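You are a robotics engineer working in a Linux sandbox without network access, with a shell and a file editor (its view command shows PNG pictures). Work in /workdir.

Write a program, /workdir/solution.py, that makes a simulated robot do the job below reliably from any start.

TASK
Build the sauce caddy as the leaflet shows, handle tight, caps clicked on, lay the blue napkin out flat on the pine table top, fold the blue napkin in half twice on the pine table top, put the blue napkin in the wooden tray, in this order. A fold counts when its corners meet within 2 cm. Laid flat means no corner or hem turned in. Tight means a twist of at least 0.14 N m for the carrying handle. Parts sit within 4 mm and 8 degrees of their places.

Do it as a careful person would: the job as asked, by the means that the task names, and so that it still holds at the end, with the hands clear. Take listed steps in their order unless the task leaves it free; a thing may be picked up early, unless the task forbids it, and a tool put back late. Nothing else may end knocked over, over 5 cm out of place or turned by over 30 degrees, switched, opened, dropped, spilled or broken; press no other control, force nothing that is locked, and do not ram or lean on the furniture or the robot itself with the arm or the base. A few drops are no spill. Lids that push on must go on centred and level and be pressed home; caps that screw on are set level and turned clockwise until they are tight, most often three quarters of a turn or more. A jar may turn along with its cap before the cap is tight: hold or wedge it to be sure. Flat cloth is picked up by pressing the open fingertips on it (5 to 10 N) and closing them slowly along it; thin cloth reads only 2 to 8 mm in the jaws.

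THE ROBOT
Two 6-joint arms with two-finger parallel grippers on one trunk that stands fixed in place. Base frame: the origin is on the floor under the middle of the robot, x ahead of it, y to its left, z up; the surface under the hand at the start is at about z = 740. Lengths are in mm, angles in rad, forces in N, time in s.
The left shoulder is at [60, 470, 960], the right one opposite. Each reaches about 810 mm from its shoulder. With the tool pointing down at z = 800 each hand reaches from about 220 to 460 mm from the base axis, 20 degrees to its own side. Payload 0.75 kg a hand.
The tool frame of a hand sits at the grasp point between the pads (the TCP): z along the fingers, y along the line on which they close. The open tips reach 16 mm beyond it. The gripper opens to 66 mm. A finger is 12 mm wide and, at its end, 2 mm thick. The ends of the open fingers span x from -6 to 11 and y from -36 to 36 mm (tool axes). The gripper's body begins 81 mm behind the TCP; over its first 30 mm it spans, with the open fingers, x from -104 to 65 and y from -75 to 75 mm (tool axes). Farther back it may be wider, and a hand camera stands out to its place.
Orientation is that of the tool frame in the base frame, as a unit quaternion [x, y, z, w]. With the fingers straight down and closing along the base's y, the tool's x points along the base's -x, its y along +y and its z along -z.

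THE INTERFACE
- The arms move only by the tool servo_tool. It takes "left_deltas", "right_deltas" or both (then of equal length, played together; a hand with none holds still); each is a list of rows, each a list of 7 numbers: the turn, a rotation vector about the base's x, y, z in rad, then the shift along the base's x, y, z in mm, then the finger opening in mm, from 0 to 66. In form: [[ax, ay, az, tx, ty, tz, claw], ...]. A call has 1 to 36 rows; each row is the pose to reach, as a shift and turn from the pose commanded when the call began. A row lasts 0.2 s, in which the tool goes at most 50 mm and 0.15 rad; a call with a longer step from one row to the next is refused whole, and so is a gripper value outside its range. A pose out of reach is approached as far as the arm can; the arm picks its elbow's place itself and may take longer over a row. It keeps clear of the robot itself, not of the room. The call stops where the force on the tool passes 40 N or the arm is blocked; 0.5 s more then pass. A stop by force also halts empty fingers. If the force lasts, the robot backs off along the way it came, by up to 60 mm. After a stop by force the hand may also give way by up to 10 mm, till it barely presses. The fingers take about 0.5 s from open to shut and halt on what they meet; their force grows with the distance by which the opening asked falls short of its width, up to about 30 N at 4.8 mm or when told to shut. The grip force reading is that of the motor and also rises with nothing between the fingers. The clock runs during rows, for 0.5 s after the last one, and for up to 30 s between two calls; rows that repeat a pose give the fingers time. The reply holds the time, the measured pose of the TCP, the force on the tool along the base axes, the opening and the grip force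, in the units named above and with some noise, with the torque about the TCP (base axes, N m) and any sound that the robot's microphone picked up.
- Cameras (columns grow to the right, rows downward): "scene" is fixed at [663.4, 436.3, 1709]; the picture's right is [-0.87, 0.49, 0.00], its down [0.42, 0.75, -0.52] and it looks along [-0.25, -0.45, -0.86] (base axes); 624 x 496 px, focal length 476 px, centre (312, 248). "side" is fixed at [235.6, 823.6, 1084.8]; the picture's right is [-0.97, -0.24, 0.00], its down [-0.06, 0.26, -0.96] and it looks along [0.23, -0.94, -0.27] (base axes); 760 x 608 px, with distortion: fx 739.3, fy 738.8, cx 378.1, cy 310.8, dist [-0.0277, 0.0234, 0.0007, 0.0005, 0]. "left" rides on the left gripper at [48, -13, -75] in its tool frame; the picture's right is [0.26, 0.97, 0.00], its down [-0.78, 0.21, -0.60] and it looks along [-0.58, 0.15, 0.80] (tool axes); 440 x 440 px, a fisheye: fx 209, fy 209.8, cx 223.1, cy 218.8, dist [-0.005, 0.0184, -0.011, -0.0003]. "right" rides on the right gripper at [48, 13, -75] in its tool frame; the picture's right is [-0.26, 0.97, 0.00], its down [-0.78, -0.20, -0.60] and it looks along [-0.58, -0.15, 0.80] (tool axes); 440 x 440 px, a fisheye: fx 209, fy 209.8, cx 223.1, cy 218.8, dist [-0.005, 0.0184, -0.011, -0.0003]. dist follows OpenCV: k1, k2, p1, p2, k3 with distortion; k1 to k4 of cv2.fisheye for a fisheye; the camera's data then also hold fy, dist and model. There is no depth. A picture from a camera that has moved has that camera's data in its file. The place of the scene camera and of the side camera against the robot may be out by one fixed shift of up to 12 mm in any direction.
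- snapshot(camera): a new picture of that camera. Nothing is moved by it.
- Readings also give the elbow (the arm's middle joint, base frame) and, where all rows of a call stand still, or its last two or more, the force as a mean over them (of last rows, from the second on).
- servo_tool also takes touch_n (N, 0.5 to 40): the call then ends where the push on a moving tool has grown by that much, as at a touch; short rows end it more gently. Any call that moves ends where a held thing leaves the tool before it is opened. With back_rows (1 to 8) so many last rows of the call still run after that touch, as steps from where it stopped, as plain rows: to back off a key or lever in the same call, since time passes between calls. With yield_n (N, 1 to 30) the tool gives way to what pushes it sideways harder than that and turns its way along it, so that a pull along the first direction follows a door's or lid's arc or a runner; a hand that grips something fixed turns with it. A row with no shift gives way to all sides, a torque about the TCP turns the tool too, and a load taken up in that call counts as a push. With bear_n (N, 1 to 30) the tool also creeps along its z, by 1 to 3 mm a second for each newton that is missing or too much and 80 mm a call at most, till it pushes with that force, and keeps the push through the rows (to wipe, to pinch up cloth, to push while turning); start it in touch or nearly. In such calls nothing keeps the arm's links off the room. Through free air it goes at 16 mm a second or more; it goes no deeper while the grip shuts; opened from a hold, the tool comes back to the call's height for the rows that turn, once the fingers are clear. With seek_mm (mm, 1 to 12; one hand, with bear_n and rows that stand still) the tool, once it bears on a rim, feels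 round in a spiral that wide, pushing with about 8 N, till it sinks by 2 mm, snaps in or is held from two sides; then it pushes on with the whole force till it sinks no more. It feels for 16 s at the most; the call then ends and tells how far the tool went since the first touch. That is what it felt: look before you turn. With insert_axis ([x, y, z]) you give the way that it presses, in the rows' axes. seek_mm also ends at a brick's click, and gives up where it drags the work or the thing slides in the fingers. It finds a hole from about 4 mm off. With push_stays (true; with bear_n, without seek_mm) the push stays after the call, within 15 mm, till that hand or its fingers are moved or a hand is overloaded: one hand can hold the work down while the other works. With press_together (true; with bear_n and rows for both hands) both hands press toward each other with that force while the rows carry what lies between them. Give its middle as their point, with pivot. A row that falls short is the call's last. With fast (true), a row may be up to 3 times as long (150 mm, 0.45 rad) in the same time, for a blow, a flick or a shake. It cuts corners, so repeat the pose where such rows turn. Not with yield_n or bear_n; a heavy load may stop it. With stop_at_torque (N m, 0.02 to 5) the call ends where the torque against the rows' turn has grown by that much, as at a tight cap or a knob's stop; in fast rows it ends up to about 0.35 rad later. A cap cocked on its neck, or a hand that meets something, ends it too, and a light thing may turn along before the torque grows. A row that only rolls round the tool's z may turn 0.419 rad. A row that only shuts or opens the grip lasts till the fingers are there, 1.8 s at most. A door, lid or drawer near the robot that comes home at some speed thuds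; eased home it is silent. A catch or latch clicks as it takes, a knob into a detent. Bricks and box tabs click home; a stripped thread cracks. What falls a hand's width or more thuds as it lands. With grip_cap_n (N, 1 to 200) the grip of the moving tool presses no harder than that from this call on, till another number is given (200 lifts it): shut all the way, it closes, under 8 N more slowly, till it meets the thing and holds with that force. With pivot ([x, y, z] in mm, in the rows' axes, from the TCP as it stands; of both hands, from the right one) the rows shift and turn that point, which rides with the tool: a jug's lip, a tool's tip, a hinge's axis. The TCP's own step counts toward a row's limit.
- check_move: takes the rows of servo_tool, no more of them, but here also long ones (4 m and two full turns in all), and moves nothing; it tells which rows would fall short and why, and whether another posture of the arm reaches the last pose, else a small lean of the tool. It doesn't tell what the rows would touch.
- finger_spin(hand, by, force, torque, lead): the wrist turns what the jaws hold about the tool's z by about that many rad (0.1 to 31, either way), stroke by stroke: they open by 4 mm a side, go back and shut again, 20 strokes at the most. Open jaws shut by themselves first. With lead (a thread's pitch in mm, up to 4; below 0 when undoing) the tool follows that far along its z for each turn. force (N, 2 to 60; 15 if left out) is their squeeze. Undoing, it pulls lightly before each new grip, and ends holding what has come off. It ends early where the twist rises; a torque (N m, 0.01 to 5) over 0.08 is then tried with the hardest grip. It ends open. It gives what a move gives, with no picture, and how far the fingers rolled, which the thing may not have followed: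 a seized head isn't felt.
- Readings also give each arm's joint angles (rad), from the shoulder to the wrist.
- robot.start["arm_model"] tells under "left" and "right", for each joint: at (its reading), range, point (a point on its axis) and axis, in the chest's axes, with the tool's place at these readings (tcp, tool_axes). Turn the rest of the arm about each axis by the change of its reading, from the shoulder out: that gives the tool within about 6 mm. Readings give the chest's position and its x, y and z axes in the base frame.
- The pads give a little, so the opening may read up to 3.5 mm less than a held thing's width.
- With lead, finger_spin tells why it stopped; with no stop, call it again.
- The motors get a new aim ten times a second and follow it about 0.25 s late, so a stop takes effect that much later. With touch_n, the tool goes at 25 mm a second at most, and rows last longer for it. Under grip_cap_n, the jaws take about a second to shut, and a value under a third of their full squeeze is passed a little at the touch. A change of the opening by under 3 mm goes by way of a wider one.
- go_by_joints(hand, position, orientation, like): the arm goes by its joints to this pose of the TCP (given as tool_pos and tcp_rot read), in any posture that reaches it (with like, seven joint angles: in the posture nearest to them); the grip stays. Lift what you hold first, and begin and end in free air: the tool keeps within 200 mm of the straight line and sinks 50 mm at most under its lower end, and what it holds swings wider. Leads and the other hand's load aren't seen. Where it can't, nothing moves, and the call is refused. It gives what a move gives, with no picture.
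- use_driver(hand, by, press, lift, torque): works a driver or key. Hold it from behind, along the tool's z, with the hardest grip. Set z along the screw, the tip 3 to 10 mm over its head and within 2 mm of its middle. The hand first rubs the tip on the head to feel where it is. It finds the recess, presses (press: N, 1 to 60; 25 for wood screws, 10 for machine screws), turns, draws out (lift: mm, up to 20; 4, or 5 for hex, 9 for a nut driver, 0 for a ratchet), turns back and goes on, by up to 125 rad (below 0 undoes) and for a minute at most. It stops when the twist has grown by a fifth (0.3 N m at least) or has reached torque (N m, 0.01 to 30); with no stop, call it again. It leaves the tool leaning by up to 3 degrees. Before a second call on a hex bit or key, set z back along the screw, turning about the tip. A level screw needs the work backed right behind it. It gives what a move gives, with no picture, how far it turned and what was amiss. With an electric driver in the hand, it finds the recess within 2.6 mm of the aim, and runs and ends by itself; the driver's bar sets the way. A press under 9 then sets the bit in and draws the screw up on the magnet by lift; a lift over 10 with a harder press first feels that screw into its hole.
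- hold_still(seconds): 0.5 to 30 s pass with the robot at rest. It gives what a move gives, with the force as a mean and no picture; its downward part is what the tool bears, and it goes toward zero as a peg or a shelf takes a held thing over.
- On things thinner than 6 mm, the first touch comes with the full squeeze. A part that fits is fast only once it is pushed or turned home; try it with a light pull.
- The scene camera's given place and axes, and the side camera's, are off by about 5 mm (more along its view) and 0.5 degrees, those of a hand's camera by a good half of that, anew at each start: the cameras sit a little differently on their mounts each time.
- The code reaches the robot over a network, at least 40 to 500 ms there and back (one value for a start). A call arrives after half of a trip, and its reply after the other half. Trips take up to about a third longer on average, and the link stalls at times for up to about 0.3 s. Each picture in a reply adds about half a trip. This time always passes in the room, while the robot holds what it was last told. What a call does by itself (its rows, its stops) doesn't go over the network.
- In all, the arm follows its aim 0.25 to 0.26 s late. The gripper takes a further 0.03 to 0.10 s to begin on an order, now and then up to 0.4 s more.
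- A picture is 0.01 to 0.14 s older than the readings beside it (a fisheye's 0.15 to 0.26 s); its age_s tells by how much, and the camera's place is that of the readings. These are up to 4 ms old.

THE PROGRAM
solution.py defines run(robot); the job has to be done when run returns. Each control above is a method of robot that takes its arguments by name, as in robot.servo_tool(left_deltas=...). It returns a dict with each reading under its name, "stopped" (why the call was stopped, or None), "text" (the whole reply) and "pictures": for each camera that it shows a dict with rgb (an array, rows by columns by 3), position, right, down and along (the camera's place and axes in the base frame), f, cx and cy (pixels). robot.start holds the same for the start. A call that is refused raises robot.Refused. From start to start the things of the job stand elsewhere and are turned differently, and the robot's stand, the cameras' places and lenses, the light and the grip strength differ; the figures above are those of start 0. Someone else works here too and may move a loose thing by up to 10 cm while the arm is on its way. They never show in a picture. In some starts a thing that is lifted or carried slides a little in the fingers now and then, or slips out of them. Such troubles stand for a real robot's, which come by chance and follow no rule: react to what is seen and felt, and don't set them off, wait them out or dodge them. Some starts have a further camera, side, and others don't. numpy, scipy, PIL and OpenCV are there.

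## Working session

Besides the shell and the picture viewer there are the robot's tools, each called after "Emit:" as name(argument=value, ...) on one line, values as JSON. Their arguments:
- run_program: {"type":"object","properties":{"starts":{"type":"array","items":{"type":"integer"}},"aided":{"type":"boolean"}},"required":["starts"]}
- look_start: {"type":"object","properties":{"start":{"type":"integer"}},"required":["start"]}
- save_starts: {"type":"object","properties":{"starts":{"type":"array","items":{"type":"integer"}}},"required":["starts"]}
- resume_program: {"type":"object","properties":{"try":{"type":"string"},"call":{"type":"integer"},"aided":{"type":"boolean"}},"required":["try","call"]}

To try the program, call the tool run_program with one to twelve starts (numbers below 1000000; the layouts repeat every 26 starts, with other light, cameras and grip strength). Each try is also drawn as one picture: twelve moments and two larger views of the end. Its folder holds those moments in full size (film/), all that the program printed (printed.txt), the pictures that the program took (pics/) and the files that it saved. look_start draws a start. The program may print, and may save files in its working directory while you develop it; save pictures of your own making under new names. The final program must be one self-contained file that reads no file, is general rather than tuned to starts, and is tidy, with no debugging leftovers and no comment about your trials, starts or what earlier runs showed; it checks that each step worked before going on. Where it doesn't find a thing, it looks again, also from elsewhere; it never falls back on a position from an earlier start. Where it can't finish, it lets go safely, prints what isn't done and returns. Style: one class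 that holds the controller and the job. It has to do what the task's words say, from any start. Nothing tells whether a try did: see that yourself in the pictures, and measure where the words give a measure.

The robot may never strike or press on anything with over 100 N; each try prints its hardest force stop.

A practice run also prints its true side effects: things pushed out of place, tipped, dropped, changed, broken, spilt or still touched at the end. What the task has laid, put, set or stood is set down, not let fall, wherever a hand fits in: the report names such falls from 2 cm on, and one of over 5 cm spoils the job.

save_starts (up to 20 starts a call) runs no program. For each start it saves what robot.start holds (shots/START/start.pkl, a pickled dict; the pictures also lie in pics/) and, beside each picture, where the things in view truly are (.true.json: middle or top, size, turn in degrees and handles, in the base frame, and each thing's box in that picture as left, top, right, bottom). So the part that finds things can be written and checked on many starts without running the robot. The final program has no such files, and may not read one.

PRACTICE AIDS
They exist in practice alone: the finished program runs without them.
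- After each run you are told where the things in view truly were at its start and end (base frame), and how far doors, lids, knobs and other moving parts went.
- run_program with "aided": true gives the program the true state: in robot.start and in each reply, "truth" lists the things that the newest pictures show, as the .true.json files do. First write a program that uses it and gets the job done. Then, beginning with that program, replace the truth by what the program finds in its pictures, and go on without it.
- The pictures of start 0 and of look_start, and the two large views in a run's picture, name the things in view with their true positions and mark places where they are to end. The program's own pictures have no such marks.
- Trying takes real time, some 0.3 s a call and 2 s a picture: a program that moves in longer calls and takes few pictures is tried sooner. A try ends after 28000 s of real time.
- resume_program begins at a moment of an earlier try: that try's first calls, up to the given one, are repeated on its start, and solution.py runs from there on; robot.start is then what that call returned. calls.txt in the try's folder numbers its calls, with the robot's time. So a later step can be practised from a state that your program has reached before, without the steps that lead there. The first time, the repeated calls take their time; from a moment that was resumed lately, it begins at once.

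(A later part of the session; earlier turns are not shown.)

```bash
cat /workdir/src/85_napkin*.py | head -420
```

```text
    # ------------------------------------------------------------ handling cloth

    def fingertips(self, hand):
        pos, rot = self.tool(hand)
        return pos + rot @ FINGERTIP

    def upright(self, hand):
        """The tool's rotation, were it to point straight down."""
        rot = self.tool(hand)[1]
        return turn(unit(np.cross(UP, rot[:, 2])) * np.arccos(min(-rot[2, 2], 1))) @ rot

    def leaning(self, hand, point, rot):
        """The tool's pose with its fingertips at a point, leaning out as far as reach demands."""
        spare = .3 * ramp(point[2] - TABLE, 130, 250)
        for lean in np.arange(0, 1.65, .04):
            pose = compose((point, leant(hand, point, rot, lean)), (-FINGERTIP, np.eye(3)))
            q = self.joints_for(hand, pose)
            if q[1] < JOINT_HIGH[1] - .01 and q[2] > JOINT_LOW[2] + .15 + spare * ramp(q[4], .3, .8):
                break
        return pose

    def lead(self, ways, speed=.6, rest=1, **options):
        """Leads fingertips along ways of (point, rotation); tells whether all got there with cloth."""
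        tracks = {}
        for hand, way in ways.items():
            start = (self.fingertips(hand), self.tool(hand)[1])
            tracks[hand] = self.line(hand, [self.leaning(hand, *pose) for a, b in zip([start, *way], way)
                                            for pose in between(a, b, 3)], calm=True)
        if self.apart(tracks) > min(-8, self.apart({hand: track[:1] for hand, track in tracks.items()}) - 10):
            self.follow(tracks, speed, rest, **options)
        return self.holds(ways) and all(norm(self.fingertips(hand) - way[-1][0]) < 35
                                        for hand, way in ways.items())

    def lift(self, hands, height, speed=.6):
        return self.lead({hand: [(self.fingertips(hand) + UP * height, self.tool(hand)[1])]
                          for hand in hands}, speed)

    def holds(self, hands, thickness=.5):
        return all(self.gap(hand) > thickness and self.arms[hand].gap == 0 for hand in hands)

    def look_past_arms(self, name):
        """A view in which the arms and the caddy are masked."""
        view = self.isolate(self.look(name), self.things['table'])
        for hand in set(HANDS) - {name}:
            centres, radii = self.arm_spheres(hand, [self.joints(hand)])
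            sizes = (radii + 12) * view.focal[0] / norm(centres[0] - view.pos)
            for pixel, size in zip(np.clip(project(view, centres[0]), -2000, 2000), sizes):
                for mask in (view.free, view.real):
                    cv2.circle(mask, pixel.astype(int).tolist(), int(size) + 1, 0, -1)
        return view

    def view_napkin(self):
        """The napkin's outline, as the fixed camera and both hands see it from above."""
        for _ in range(4):
            poses, near = {}, self.napkin
            for hand in HANDS:
                beside = SIDE[hand] * max(SIDE[hand] * near[1] + 230, -100)
                place = np.array([np.clip(near[0], 340, 400), beside, TABLE + 240])
                poses[hand] = self.leaning(hand, place, pointing(-1.4 * SIDE[hand], .55))
                self.arms[hand].gap = OPEN
            self.swing_to(poses, rest=2)
            views = [self.look_past_arms(name) for name in ('scene', *HANDS)]
            outline = cloth_outline(views, at_height(near, TABLE + 2), 300, 450, 2)
            self.recheck(views, self.things['tray'])
            self.draw('view', views, outline)
            if outline is None:
                views = self.overview() + self.sweep()
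                outline = cloth_outline(views, self.things['table'].pos + UP * 2, 350, 700, 5)
            if outline is not None:
                self.napkin, self.rumples = outline.mean(0), rumples(views[-2:], quadrangle(outline))
                if norm(self.napkin - near) < 130 and len(views) == 3:
                    return outline
        raise RuntimeError('the napkin is not to be found')

    def pinch_options(self, hand, spot, turning):
        """Costs and poses for setting the fingertips on a spot and turning afterward, the best first."""
        if distance_to(self.things['tray'], spot.pos) < spot.width / 2 + 12:
            return []
        poses, penalties = [], []
        for step, tilt in product(range(24), (0, .15, .3, .5, .7, .9, -.15, -.3, -.5, -.7, -.9)):
            heading = bearing(spot.across) + np.pi / 2 + step * np.pi / 12
            pos, rot = pinch_pose(spot.pos, pointing(heading, tilt))
            poses.append((pos, rot))
            q = self.joints_for(hand, (pos, rot))
            penalties.append(spot.strict * abs(wrap(step * np.pi / 12, np.pi)) + spot.upright * abs(tilt)
                             + 5 * ramp(abs(q[5]), 1.6, 2.6) + 3 * ramp(q[1], 1.16, 1.2)
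                             + 9 * ramp(abs(wrap(heading + turning + spot.spin + .8 * SIDE[hand])), 2, 2.5))
        cost = self.awkwardness(hand, poses, OPEN, HOVER) + penalties
        return [(cost[i], poses[i]) for i in np.argsort(cost)[:25] if np.isfinite(cost[i])]

    def pinch_poses(self, spots):
        """The cost of getting at these spots, one for each hand named, and the poses for it."""
        best, turning = (np.inf, None), 0.
        if len(spots) == 2 and spots['left'].width > 1:
            turning = np.pi / 2 - bearing(spots['left'].pos - spots['right'].pos)
        for choice in product(*[self.pinch_options(hand, spot, turning) for hand, spot in spots.items()]):
            cost, poses = sum(c[0] for c in choice), dict(zip(spots, (c[1] for c in choice)))
            if cost < best[0]:
                room = self.apart({hand: [self.joints_for(hand, pose)] for hand, pose in poses.items()})
                cost += 3 * np.exp(-room / 25) if room > 20 else np.inf
            if cost < best[0]:
                best = (cost, poses)
        return best

    def share_out(self, *spots):
        """The cost of getting at one spot or two, and which hand is to take which."""
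        choices = [dict(zip(hands, spots)) for hands in permutations(HANDS)]
        costs = [self.pinch_poses(choice)[0] for choice in choices]
        return min(costs), choices[np.argmin(costs)]

    def hover(self, spots):
        """Brings the hands to just above their spots; tells whether they can get there."""
        _, poses = self.pinch_poses(spots)
        if poses is None:
            return False
        for hand in set(HANDS) - set(spots):
            self.park(hand)
        for hand, spot in spots.items():
            self.arms[hand].gap = spot.width
            spot.rot = turn(np.cross(spot.across, UP) * spot.dip) @ poses[hand][1]
        self.swing_to({hand: self.overhead(hand, pose, TABLE + 130) for hand, pose in poses.items()})
        self.follow({hand: self.line(hand, [raised(pose, 45)]) for hand, pose in poses.items()}, .6, rest=2)
        return all(norm(self.tool(hand)[0] - raised(pose, 45)[0]) < 25 for hand, pose in poses.items())

    def aim(self, spots):
        """Corrects the spots by what each hand sees from just above; tells whether the cloth is there."""
        for hand, spot in spots.items():
            middle = at_height(spot.tip + spot.inward * 15, TABLE + 3)
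            outline = cloth_outline([self.look_past_arms(hand)], middle, 36, 36, 1)
            if outline is None:
                return False
            depths = outline @ spot.inward
            cap = outline[depths < depths.min() + 14].mean(0)
            shift = at_height(cap - spot.inward * (cap @ spot.inward - depths.min() + 1) - spot.tip, 0)
            self.say('AIM', hand, shift.round(1), round(shift @ spot.inward, 1))
            if norm(shift) > 30:
                return False
            spot.pos, spot.tip = spot.pos + shift, spot.tip + shift
        return True

    def touch_down(self, spots, force, **options):
        for hand, spot in spots.items():
            self.settle(hand, raised(pinch_pose(spot.pos, spot.rot), 8), 2.)
        self.stay(spots, 6, **bearing_down(force), **options)

    def pinch(self, spots):
        """Presses the fingertips on the cloth, level, shuts them along it and lifts a little."""
        pressing = bearing_down(max(spot.force for spot in spots.values()))
        self.touch_down(spots, pressing['bear_n'])
        for _ in range(2):
            closing = {hand: self.tool(hand)[1][:, 1] for hand in spots}
            self.send({hand: [(np.zeros(3), turn(np.cross(UP, y) * (y[2] - spots[hand].rot[2, 1])))] * 3
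                       for hand, y in closing.items()}, **pressing)
        self.say('LANDED', {hand: [*(self.fingertips(hand) - spot.pos).round(1).tolist()] for hand, spot in spots.items()})
        for hand, spot in spots.items():
            spot.pin = self.fingertips(hand) + spot.across * spot.width / 2
        self.slide_fingers(spots, 0., {hand: np.r_[np.cross(spot.across, UP) * spot.roll, spot.anchor / 2]
                                       for hand, spot in spots.items()}, **pressing)
        self.say('SHUT', {hand: [*(self.fingertips(hand) - spot.pos).round(1).tolist()] for hand, spot in spots.items()})
        return self.lift(spots, 22, .3)

    def take(self, spots):
        """Pinches the cloth up; a hand that misses it tries again, wider and at another slant."""
        if not self.hover(spots):
            return False
        missing = spots
        for slant in (.02, -.04, .03, 0):
            if not self.aim(missing):
                return False
            self.pinch(missing)
            self.say('NIP', [(spot.roll, spot.width, self.holds([hand])) for hand, spot in missing.items()])
            for hand, spot in missing.items():
                if spot.layers > 1 and self.holds([hand]) and self.layer_left_lying(hand, spot):
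                    self.lift([hand], -25, .3)
                    self.uncurl({hand: -spot.inward * 30}, 9)
            missing = {hand: spot for hand, spot in missing.items() if not self.holds([hand], 1.)}
            if not missing:
                return True
            for hand, spot in missing.items():
                self.arms[hand].gap = spot.width = min(spot.width + 7, OPEN)
                spot.pos, spot.roll = spot.pos + spot.anchor * 3, .007 - spot.roll if spot.width < 46 else .0015
                spot.rot = turn(np.cross(spot.across, UP) * slant * 37 / spot.width) @ spot.rot
            self.lead({hand: [(at_height(spot.pos, TABLE + 45), spot.rot)] for hand, spot in missing.items()}, rest=3)
        return False

    def release(self, hands, drifts=None):
        self.slide_fingers(hands, 30., drifts)
        self.lift(hands, 100, .4)

    def give_up_hold(self):
        """Lowers whatever cloth a hand still holds onto the table, and lets go of it."""
        holding = [hand for hand in HANDS if self.holds([hand])]
        if len(holding) == 1 and self.fingertips(*holding)[2] > TABLE + 90:
            self.arms[OTHER[holding[0]]].gap = OPEN
            self.park(OTHER[holding[0]])
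            self.trail(*holding)
        if holding:
            self.lead({hand: [(at_height(self.fingertips(hand), TABLE + 15), self.tool(hand)[1])]
                       for hand in holding})
            self.slide_fingers(holding, 40.)
        for hand in HANDS:
            if self.fingertips(hand)[2] < TABLE + 80:
                self.lift([hand], 100)

    # ------------------------------------------------------------ laying the napkin flat

    def choose_bench(self):
        """The middle of a free patch of table, within reach of both hands, to spread the napkin on."""
        table, tray, leaflet = (self.things[name] for name in ('table', 'tray', 'leaflet'))
        places = grid((420, 0, TABLE), 30, 300, 5)
        patches = places[:, None] + grid(np.zeros(3), NAPKIN / 2, NAPKIN / 2, 30)
        room = np.minimum(room_among([table, leaflet], patches) - 20, room_among([leaflet, tray], patches) - 35)
        wish = (415, min(0, table.pos[1] + 130), TABLE)
        return places[(norm(places - wish) - 10 * np.minimum(room.min(1), 0)).argmin()]

    def shift_tray(self):
        """Pins the napkin down, and slides the tray off to the right to clear the middle of the table."""
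        tray = self.things['tray']
        pin, push = {'left': press_spot(self.napkin)}, {'right': press_spot(tray.pos - LEFT * 60)}
        place = np.array([430, -400, tray.pos[2]])
        if self.hover({**pin, **push}):
            self.touch_down(pin, 18, push_stays=True)
            self.touch_down(push, 6)
            self.lead({'right': [(self.fingertips('right') + place - tray.pos, self.tool('right')[1])]},
                      .25, **bearing_down(6))
            self.lift(HANDS, 110)
            tray.pos = place
            self.find_tray()

    def trail(self, hand):
        """Lets the cloth hang from one hand, and draws it out along the table."""
        def way(*stations):
            return {hand: [(np.array([390, first + (last - first) * share, TABLE + z]), pointing(-1.3 * SIDE[hand]))
                           for share, z in stations]}

        first = np.clip(self.bench[1] + (-170 if hand == 'left' else 230), -200, 200)
        last = np.clip(first + 410 * SIDE[hand], self.bench[1] - 140, self.things['caddy'].pos[1] - 210)
        return (self.lift([hand], 150, 1.) and self.lead(way((0, 400)), 1., rest=4)
                and self.lead(way((.4, 290), (.88, 65))) and self.lead(way((.95, 30), (1, 10))))

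    def hang_out(self, place):
        """Raises the cloth with both hands and brings them side by side, leaning apart as need be."""
        chord = self.fingertips('left') - self.fingertips('right')
        start = (self.fingertips('right') + chord / 2, rot_z(bearing(chord) - np.pi / 2))
        end, ways = (place + UP * 335, np.eye(3)), {}
        for lean in (.2, .4, .6, .8):
            holds = {hand: (np.array([0, SIDE[hand] * norm(chord) / 2, 0]),
                            rot_x(-lean * SIDE[hand]) @ start[1].T @ self.upright(hand)) for hand in HANDS}
            if self.apart({hand: [self.joints_for(hand, self.leaning(hand, *compose(raised(end, -300), hold)))]
                           for hand, hold in holds.items()}) > 25:
                break
        for hand, hold in holds.items():
            now = compose(invert(start), (self.fingertips(hand), self.tool(hand)[1]))
            ways[hand] = list(map(compose, between(start, end, 4), between(now, hold, 4)))
        return self.lead(ways) and {hand: hold[1] for hand, hold in holds.items()}

    def span(self):
        return norm(self.fingertips('left') - self.fingertips('right'))

    def tauten(self, force=3):
        """Draws the hands apart until the cloth between them is taut."""
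        for hand in HANDS * 2:
            before = self.span()
            self.stay([hand], 14, bear_n=force, insert_axis=[0, SIDE[hand], 0])
            if self.span() < before + 12 or not self.holds(HANDS):
                break

    def spread(self, sense):
        """Lets the cloth hang taut between both hands; lays it out toward the robot, or away at -1."""
        def ways(*stations):
            return {hand: [(np.array([x, self.bench[1] + SIDE[hand] * self.span() / 2, TABLE + z]), rot)
                           for x, z in stations] for hand, rot in rots.items()}

        rots = self.lift(HANDS, 120) and self.hang_out(self.bench)
        if not rots:
            return False
        self.tauten()
        depth = np.interp(self.span(), (180, 255, 380), (310, 280, 210))
        first, last = np.clip(self.bench[0] + sense * 230, 190, 640), self.bench[0] - sense * 126 + 6
        return (self.lead(ways((first, depth + 30)), rest=4)
                and self.lead(ways(*[(first + (last - first) * share, z)
                                     for share, z in ((.03, depth + 12), (.26, depth - 35), (.92, 20), (1, 6))])))

    def take_by_hem(self, outline, least, turn_over):
        """Spreads the cloth by the ends of what looks most like a hem; tells whether there was one."""
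        for pair in likely_hems(outline, self.crease)[:4]:
            cost, spots = self.share_out(*[corner_spot(*ends) for ends in permutations(pair.ends)])
            self.say('PAIR', round(pair.score, 2), [c.pos[:2].round().tolist() for c in pair.ends], cost)
            if pair.score > least and cost < 16:
                break
        else:
            return False
        chord = spots['left'].pos - spots['right'].pos
        sense = np.sign((outline.mean(0) - spots['right'].pos) @ np.cross(chord, UP))
        if turn_over is None:
            turn_over = sense > 0 and self.crease < self.bench[0]
        self.crease = np.inf
        self.say('OVER', turn_over)
        if self.take(spots) and self.spread(-sense if turn_over else sense):
            self.napkin, self.crease = self.bench, self.fingertips('left')[0]
            if turn_over:
                self.uncurl(dict.fromkeys(HANDS, sense * FAR * 22), 4)
            else:
                self.release(HANDS)
        return True

    def take_by_tip(self, outline):
        """Trails the cloth by a corner that sticks far out, at best not the one that was held last."""
        def rank(corner):
            return (30 * corner.angle - norm(corner.pos - outline.mean(0))
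                    + 100 * (norm(corner.pos - self.last_hold) < 50))

        self.crease = np.inf
        for corner in sorted(corners_of(outline), key=rank):
            cost, spots = self.share_out(corner_spot(corner))
            if cost < 8:
                break
        else:
            raise RuntimeError('no hand can get at the napkin')
        self.last_hold = corner.pos
        if self.take(spots) and self.trail(*spots):
            self.napkin, self.last_hold = self.bench, self.fingertips(*spots)
            self.release(spots)

    def stroke(self, spots):
        """Pins the cloth with one finger of each hand, and strokes a corner flat with the other."""
        if not self.hover(spots):
            return False
        self.touch_down(spots, 6)
        closing = {hand: self.tool(hand)[1][:, 1] for hand in spots}
        drifts = {hand: np.r_[0, 0, 0, .65 * y * np.sign(y @ spots[hand].across)]
                  for hand, y in closing.items()}
        self.slide_fingers(spots, max(spot.stroke for spot in spots.values()), drifts, **bearing_down(6))
        return True

    def smooth_hem(self, outline, hem):
        """Strokes the corners of a hem flat, though they be turned in, and pulls it toward the bench."""
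        corners = {hand: corner_of(quadrangle(outline), hem, LEFT * SIDE[hand]) for hand in HANDS}
        if not self.stroke({hand: stroke_spot(corner, np.clip(2 * norm(outline - corner.pos).min() + 12, 34, 64))
                            for hand, corner in corners.items()}):
            return
        pull = (self.bench - self.napkin) @ hem
        if pull > 18:
            self.say('PULL', pull)
            self.lead({hand: [(self.fingertips(hand) + hem * (pull - 8), self.tool(hand)[1])] for hand in HANDS},
                      .3, **bearing_down(4))
        self.lift(HANDS, 80)

    def smooth(self, outline):
        """Smooths the near hem and the far one, until the napkin lies on the bench; gives its outline then."""
        hem = FAR if self.napkin[0] < self.bench[0] - 15 else -FAR
        for count in range(4):
            self.smooth_hem(outline, hem)
            outline, hem = self.view_napkin(), -hem
            if area(outline) < .75 * NAPKIN ** 2 or count and abs(self.napkin[0] - self.bench[0]) < 25:
                break
        return outline

    def lay_flat(self):
        """Takes the napkin up and lays it out anew until it lies flat; gives its outline."""
        before, tolerance = 0., 13.5
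        while self.reading['t'] < TIME_LIMIT:
            outline, turn_over = self.view_napkin(), None
            if self.choose_bench()[1] > 80 and outline[:, 1].min() > self.things['tray'].pos[1]:
                self.shift_tray()
                outline = self.view_napkin()
            self.bench = self.choose_bench()
            share = area(outline) / NAPKIN ** 2
            self.say('FLAW', unevenness(outline), sides_of(quadrangle(outline)).round(), chamfers(outline).round(), share)
            if share > .77:
                turn_over = False
            if share > .77 and norm(self.napkin - self.bench) < 70:
                outline = self.smooth(outline)
                self.say('FLAW', unevenness(outline), sides_of(quadrangle(outline)).round(), chamfers(outline).round())
                if unevenness(outline) < tolerance and abs(self.napkin[0] - self.bench[0]) < 30:
                    return outline
                turn_over, tolerance = chamfers(outline).max() > 17, min(tolerance + 1.5, 17)
            stuck = self.crease < np.inf and share < min(.5, 1.05 * before)
            if stuck or not self.take_by_hem(outline, .3 if before else 1.5, turn_over):
                self.take_by_tip(outline)
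            self.give_up_hold()
            before = share
        raise RuntimeError('the napkin would not lie flat')

    # ------------------------------------------------------------ folding and putting away

    def fold(self, corners):
        """Takes the far corners up, turns them over and lays them on the near ones."""
        def ways(*stations):
            ends = {hand: inside(targets[hand], *inset) for hand, inset in insets.items()}
            if doubled:
                ends['right'] = ends['left'] + unit(targets['right'].pos - targets['left'].pos) * span
            return {hand: [pose_at(hand, ends[hand] - starts[hand], *station) for station in stations]
                    for hand in HANDS}

        def pose_at(hand, chord, share, rise):
            point = starts[hand] + chord * share + UP * max(rise * norm(chord) / 2, RELEASE_HEIGHT)
            spot, waits = spots[hand], doubled and hand == 'left'
            outward = np.interp(share, (0, .1, .55, .7), (0, .75, .75, 0)) * (not doubled)
            rot = pointing(heading_of(spot.rot) + spot.spin * ramp(share - .4 * waits, 0, .4) * (1 - .4 * outward))
            back = np.interp(share, (0, .5, .7, .9),
                             (np.arccos(-spot.rot[2, 2]), *((.78, .8) if doubled else (.15, .48)), leans[hand]))
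            return point, leant(hand, point, rot_x(-outward * SIDE[hand]) @ rot, back)

        moving = {hand: corner_of(corners, FAR, LEFT * SIDE[hand]) for hand in HANDS}
        targets = {hand: corner_of(corners, -FAR, LEFT * SIDE[hand]) for hand in HANDS}
        doubled = sides_of(corners).min() < 200
        spots = {hand: fold_spot(corner, 31) for hand, corner in moving.items()}
        if doubled:
            spots['left'], spots['right'].upright = layers_spot(moving['left']), .5
        if not self.take(spots):
            return False
        self.say('TILT', [spot.rot[2, 0].round(2) for spot in spots.values()])
        starts = {hand: at_height(self.fingertips(hand), TABLE) for hand in HANDS}
        span = norm(starts['left'] - starts['right'])
        slack = (-3, -5) if doubled else (3, -2)
        insets = {hand: abs((spot.pin - spot.tip) @ moving[hand].rot)[:2] + slack
                  for hand, spot in spots.items()}
        leans = dict.fromkeys(HANDS, 0.)
```

```bash
cat /workdir/src/85_napkin*.py | tail -n +421
```

```text
        for stations in (((.07, .42), (.27, .78), (.5, .93)), ((.6, .92), (.7, .85))):
            if not self.lead(ways(*stations), .4, rest=2) and not (doubled and self.holds(['left'])):
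                return False
        self.say('MISS', [self.joints(hand)[3:].round(2) for hand in HANDS])
        self.measure_corners(targets.values())
        leans = {hand: self.room_to_lean(hand, *way[0]) for hand, way in ways((1, 0)).items()}
        self.say('INSETS', [inset.round() for inset in insets.values()], 'LEANS', np.round([*leans.values()], 2))
        self.lead(ways((.8, .72), (.88, .56), (.95, .34), (1, 0)), .3, rest=2)
        for _ in range(3):
            high = [hand for hand in HANDS if self.fingertips(hand)[2] > TABLE + RELEASE_HEIGHT + 9]
            leans.update({hand: leans[hand] - .12 for hand in high})
            self.lead(ways((1, 0)), .3)
            if not high:
                break
        else:
            return False
        self.say('MISS', [(self.fingertips(hand) - way[0][0]).round(1) for hand, way in ways((1, 0)).items()], [self.joints(hand)[3:].round(2) for hand in HANDS])
        self.slip_out()
        self.stroke_corners(targets, doubled)
        self.napkin, self.crease = corners.mean(0) - FAR * HALVED / 2, corners[:, 0].mean()
        return True

    def room_to_lean(self, hand, point, rot):
        """How far the tool can lean back toward its shoulder, with its fingertips at a point."""
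        for lean in np.arange(.88, 0, -.04):
            pose = self.leaning(hand, point - FAR * 14, leant(hand, point, rot, lean))
            if self.clearance(hand, [self.joints_for(hand, pose)], 20.)[0] > 2:
                break
        return lean

    def slip_out(self):
        """Raises the upper fingers off the cloth, and draws the lower ones out from under it."""
        def way(hand):
            points = self.fingertips(hand) + np.array([(-4, 55, 0), (0, 85, 30), (25, 120, 100)]) * (1, SIDE[hand], 1)
            lean = np.arccos(-self.tool(hand)[1][2, 2])
            return [(point, leant(hand, point, self.upright(hand), lean * share))
                    for point, share in zip(points, (1, 1, 0))]

        upward = {hand: self.tool(hand)[1][:, 1] * np.sign(self.tool(hand)[1][2, 1]) for hand in HANDS}
        self.slide_fingers(HANDS, 34., {hand: np.r_[0, 0, 0, -.35 * y] for hand, y in upward.items()})
        self.lead({hand: way(hand) for hand in HANDS}, .3)

    def layer_left_lying(self, hand, spot):
        """Tells whether cloth shows beside the outer finger, where the corners lay that it has swept up."""
        self.lift([hand], 22, .4)
        pos, rot = self.tool(hand)
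        patch = grid((10, -12 * np.sign(rot[:, 1] @ spot.inward), 16), 1.5, 7, .5) @ rot.T + pos
        share = cloth_at([self.look_past_arms(hand)], patch).mean()
        self.say('LYING', share)
        return share > .2

    def stroke_out(self, spots):
        """Strokes the cloth at the spots, with both hands at once where they have room."""
        places = [spot.pos for spot in spots.values()]
        together = norm(places[0] - places[-1]) > 180
        for group in [spots] if together else [{hand: spot} for hand, spot in spots.items()]:
            if self.stroke(group):
                self.lift(group, 80)

    def mend(self, corners):
        """Strokes the upper layer of a fold out toward the near hem, and into its corners."""
        near = {hand: corner_of(corners, -FAR, LEFT * SIDE[hand]) for hand in HANDS}
        self.stroke_out({hand: hem_spot(near[hand]) for hand in HANDS[::-1]})
        self.stroke_corners(near, sides_of(corners).max() < 200)

    def stroke_corners(self, corners, doubled):
        """Strokes out the corners of a fold that have loose tips."""
        if doubled:
            self.stroke_out({'left': stroke_spot(corners['left'], 52, -.07)})
        else:
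            self.stroke_out({hand: stroke_spot(corner, 52, -.04) for hand, corner in corners.items()})

    def uncurl(self, tips, height):
        """Lets go of corners that were turned over, and brushes their curled tips out along these vectors."""
        self.slide_fingers(tips, 40.)
        self.lead({hand: [(at_height(self.fingertips(hand) + unit(tip) * way, TABLE + height), self.tool(hand)[1])
                          for way in (8, norm(tip) + 22)] for hand, tip in tips.items()}, .25)
        self.lift(tips, 100, .4)

    def measure_corners(self, corners):
        """Fits corners of the cloth to what the cameras see."""
        views = [self.look_past_arms(name) for name in ('scene', *HANDS)]
        for corner in corners:
            self.measure(views, corner, [0, 0, .06, 25, 25, 0], reaches=(40, 25, 14, 8, 5))

    def swivel(self, corners):
        """Slides the napkin round by a quarter turn under the fingertips."""
        spots = {hand: press_spot(inside(corner_of(corners, -FAR * SIDE[hand], LEFT * SIDE[hand]), 32, 32))
                 for hand in HANDS}
        if not self.hover(spots):
            return
        self.touch_down(spots, 3)
        start = (corners.mean(0), corner_of(corners, FAR, LEFT).rot)
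        place = np.array([412, self.bench[1] + np.clip(70 - self.bench[1], -75, 130), TABLE + 2])
        way = between(start, (place, rot_z(-np.pi / 2)), 4)
        self.lead({hand: [compose(pose, compose(invert(start), (self.fingertips(hand), self.upright(hand))))
                          for pose in way] for hand in HANDS}, .4, **bearing_down(3))
        self.lift(HANDS, 80)
        self.napkin = place

    def draw_into_tray(self, corner):
        """Takes the folded napkin by its closed corner and draws it, low, over a corner of the tray."""
        self.find_tray()
        hand, tray, spot = 'right', self.things['tray'], fold_spot(corner, 45)
        toward = rot_z(bearing(tray.pos - self.bench - FAR * 60))
        entry = least_turned(tray.rot @ rot_z(np.pi / 4), toward)[:, 0]
        spot.spin = wrap(bearing(entry) - bearing(-spot.inward))
        if not self.take({hand: spot}):
            return
        start, rim = at_height(self.fingertips(hand), TABLE), tray.pos - entry * 120
        curve = CubicHermiteSpline((0, 1), (start, rim), norm(rim - start) * np.array([-spot.inward, entry]))
        hold = rot_z(-bearing(-spot.inward)) @ self.upright(hand)
        way = [(curve(t) + UP * min(62, 300 * t), rot_z(bearing(curve(t, 1))) @ hold)
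               for t in np.linspace(0, 1, 9)[1:]]
        onward = [(tray.pos + entry * x + UP * z, way[-1][1]) for x, z in ((0, 72), (50, 55), (72, 18))]
        if self.lead({hand: way}, .4) and self.lead({hand: onward[:1]}, .3) and self.lead({hand: onward[1:]}, .3):
            self.release([hand], {hand: np.r_[0, 0, 0, -entry / 2]})

    def find_tray(self):
        """Measures the tray anew; gives the views of it."""
        tray = self.things['tray']
        for _ in range(3):
            if tray.pos is None:
                self.locate(tray)
            close = self.look_at(tray.pos, grid(tray.pos + UP * 290, 120, 120, 40))
            views = [self.look_past_arms('scene')] + close
            if self.recheck(views, tray):
                return views
            tray.pos = None
        raise RuntimeError('the tray is not to be found')

    def view_in_tray(self):
        """The napkin's outline if it lies wholly in the tray, else None."""
        view, tray = self.find_tray()[-1], self.things['tray']
        outline = cloth_outline([view], tray.pos + UP * 10, 250, 250, 2)
        self.draw('tray', [view], outline)
        if outline is None or abs((outline - tray.pos) @ tray.rot).max() > BOX['tray'][0] + 6:
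            return None
        self.say('UNTIDY', round(flaw(outline, HALVED, HALVED), 1), sides_of(quadrangle(outline)).max().round())
        return outline

    def upset(self, outline, width, length):
        """Tells whether the cloth that was just seen is far from a smooth rectangle of this size."""
        self.say('UNTIDY', round(flaw(outline, width, length), 1), round(self.rumples, 2))
        return flaw(outline, width, length) > 22 or self.rumples > .27

    def touch_up(self, outline, length):
        """Strokes the rumples out of a fresh fold; gives its outline if it is neat then, else None."""
        rounds, tolerance, shade = (3, 13, .23) if length == FLAT else (1, 21, .17)
        before = np.inf
        for _ in range(rounds):
            self.say('UNTIDY', round(flaw(outline, HALVED, length), 1), round(self.rumples, 2))
            if not .15 < self.rumples < before or flaw(outline, HALVED, length) > tolerance + 8:
                break
            before = self.rumples
            self.mend(quadrangle(outline))
            outline = self.view_napkin()
        self.say('UNTIDY', round(flaw(outline, HALVED, length), 1), round(self.rumples, 2), sides_of(quadrangle(outline)).round())
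        return outline if flaw(outline, HALVED, length) < tolerance and self.rumples < shade else None

    def halve(self, outline, length):
        """Folds the napkin along a crease of this length; gives its outline if that worked, else None."""
        for _ in range(3):
            self.say('STEP', 'fold_across' if length == FLAT else 'fold_along')
            if length == HALVED and np.ptp(outline[:, 1]) > np.ptp(outline[:, 0]):
                self.swivel(quadrangle(outline))
                outline = self.view_napkin()
            folded = self.fold(quadrangle(outline))
            self.give_up_hold()
            outline = self.view_napkin()
            if folded:
                return self.touch_up(outline, length)
            if self.upset(outline, length, FLAT):
                break
        return None

    def stow(self, outline):
        """Puts the folded napkin in the tray; tells whether it is seen to lie neatly there."""
        closed = FAR - LEFT
        for _ in range(3):
            self.say('STEP', 'draw_into_tray')
            self.draw_into_tray(corner_toward(quadrangle(outline), closed))
            hold = self.fingertips('right')
            self.give_up_hold()
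            outline = self.view_in_tray()
            if outline is not None:
                self.napkin = outline.mean(0)
                return self.square_up(corner_toward(quadrangle(outline), self.napkin - hold))
            outline = self.view_napkin()
            closed = hold - self.napkin
            if self.upset(outline, HALVED, HALVED):
                break
        return False

    def square_up(self, corner):
        """Strokes the loose corners together in the tray; tells whether no layer juts out then."""
        self.stroke_out(self.share_out(stroke_spot(corner, 52, -.07))[1])
        outline = self.view_in_tray()
        return (outline is not None and flaw(outline, HALVED, HALVED) < 21
                and sides_of(quadrangle(outline)).max() < HALVED + 15)

    def put_napkin_away(self):
        """Lays the napkin flat, and goes on from step to step for as long as each is seen to work."""
        self.steps_done = 1
        outline = self.lay_flat()
        self.steps_done += 1
        for length in (FLAT, HALVED):
            outline = self.halve(outline, length)
            if outline is None:
                return
            self.steps_done += 1
        if self.stow(outline):
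            self.steps_done += 1

    # ------------------------------------------------------------ the job

    def free_hands(self):
        """Sets down whatever the hands hold, and takes them out of the way."""
        for hand, arm in self.arms.items():
            if arm.load is not None and arm.load.kind == 'caddy':
                self.lower(hand, at_height(arm.load.pos, TABLE))
                self.let_go(hand)
            elif arm.load is not None:
                spots = self.free_spots(arm.load)
                self.set_down(hand, spots[(norm(spots - arm.load.pos) + norm(spots - SHOULDER[hand]).clip(450)).argmin()])
        self.give_up_hold()
        for hand in HANDS:
            self.park(hand)

    def attempt(self, step, *arguments):
        """Tells whether a step could be done; if not, says why and frees the hands."""
        try:
            step(*arguments)
            return True
        except (RuntimeError, ValueError, IndexError, self.robot.Refused) as trouble:
            print(f'Trouble: {trouble}.')
        if step != self.free_hands:
            self.attempt(self.free_hands)
        return False

    def run(self):
        """Builds the caddy; then deals with the napkin, starting over whenever it is upset."""
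        if self.attempt(self.survey) and self.attempt(self.build_caddy):
            self.say('BUILT')
            self.attempt(self.free_hands)
            self.steps_done, self.heap, troubles = 1, np.zeros((0, 3)), 0
            while self.steps_done < len(STEPS) and troubles < 3 and self.reading['t'] < TIME_LIMIT - 250:
                if not self.attempt(self.put_napkin_away):
                    troubles += 1
        self.attempt(self.free_hands)
        undone = STEPS[self.steps_done:]
        print('Not done: ' + '; '.join(undone) + '.' if undone else 'All done.')
```

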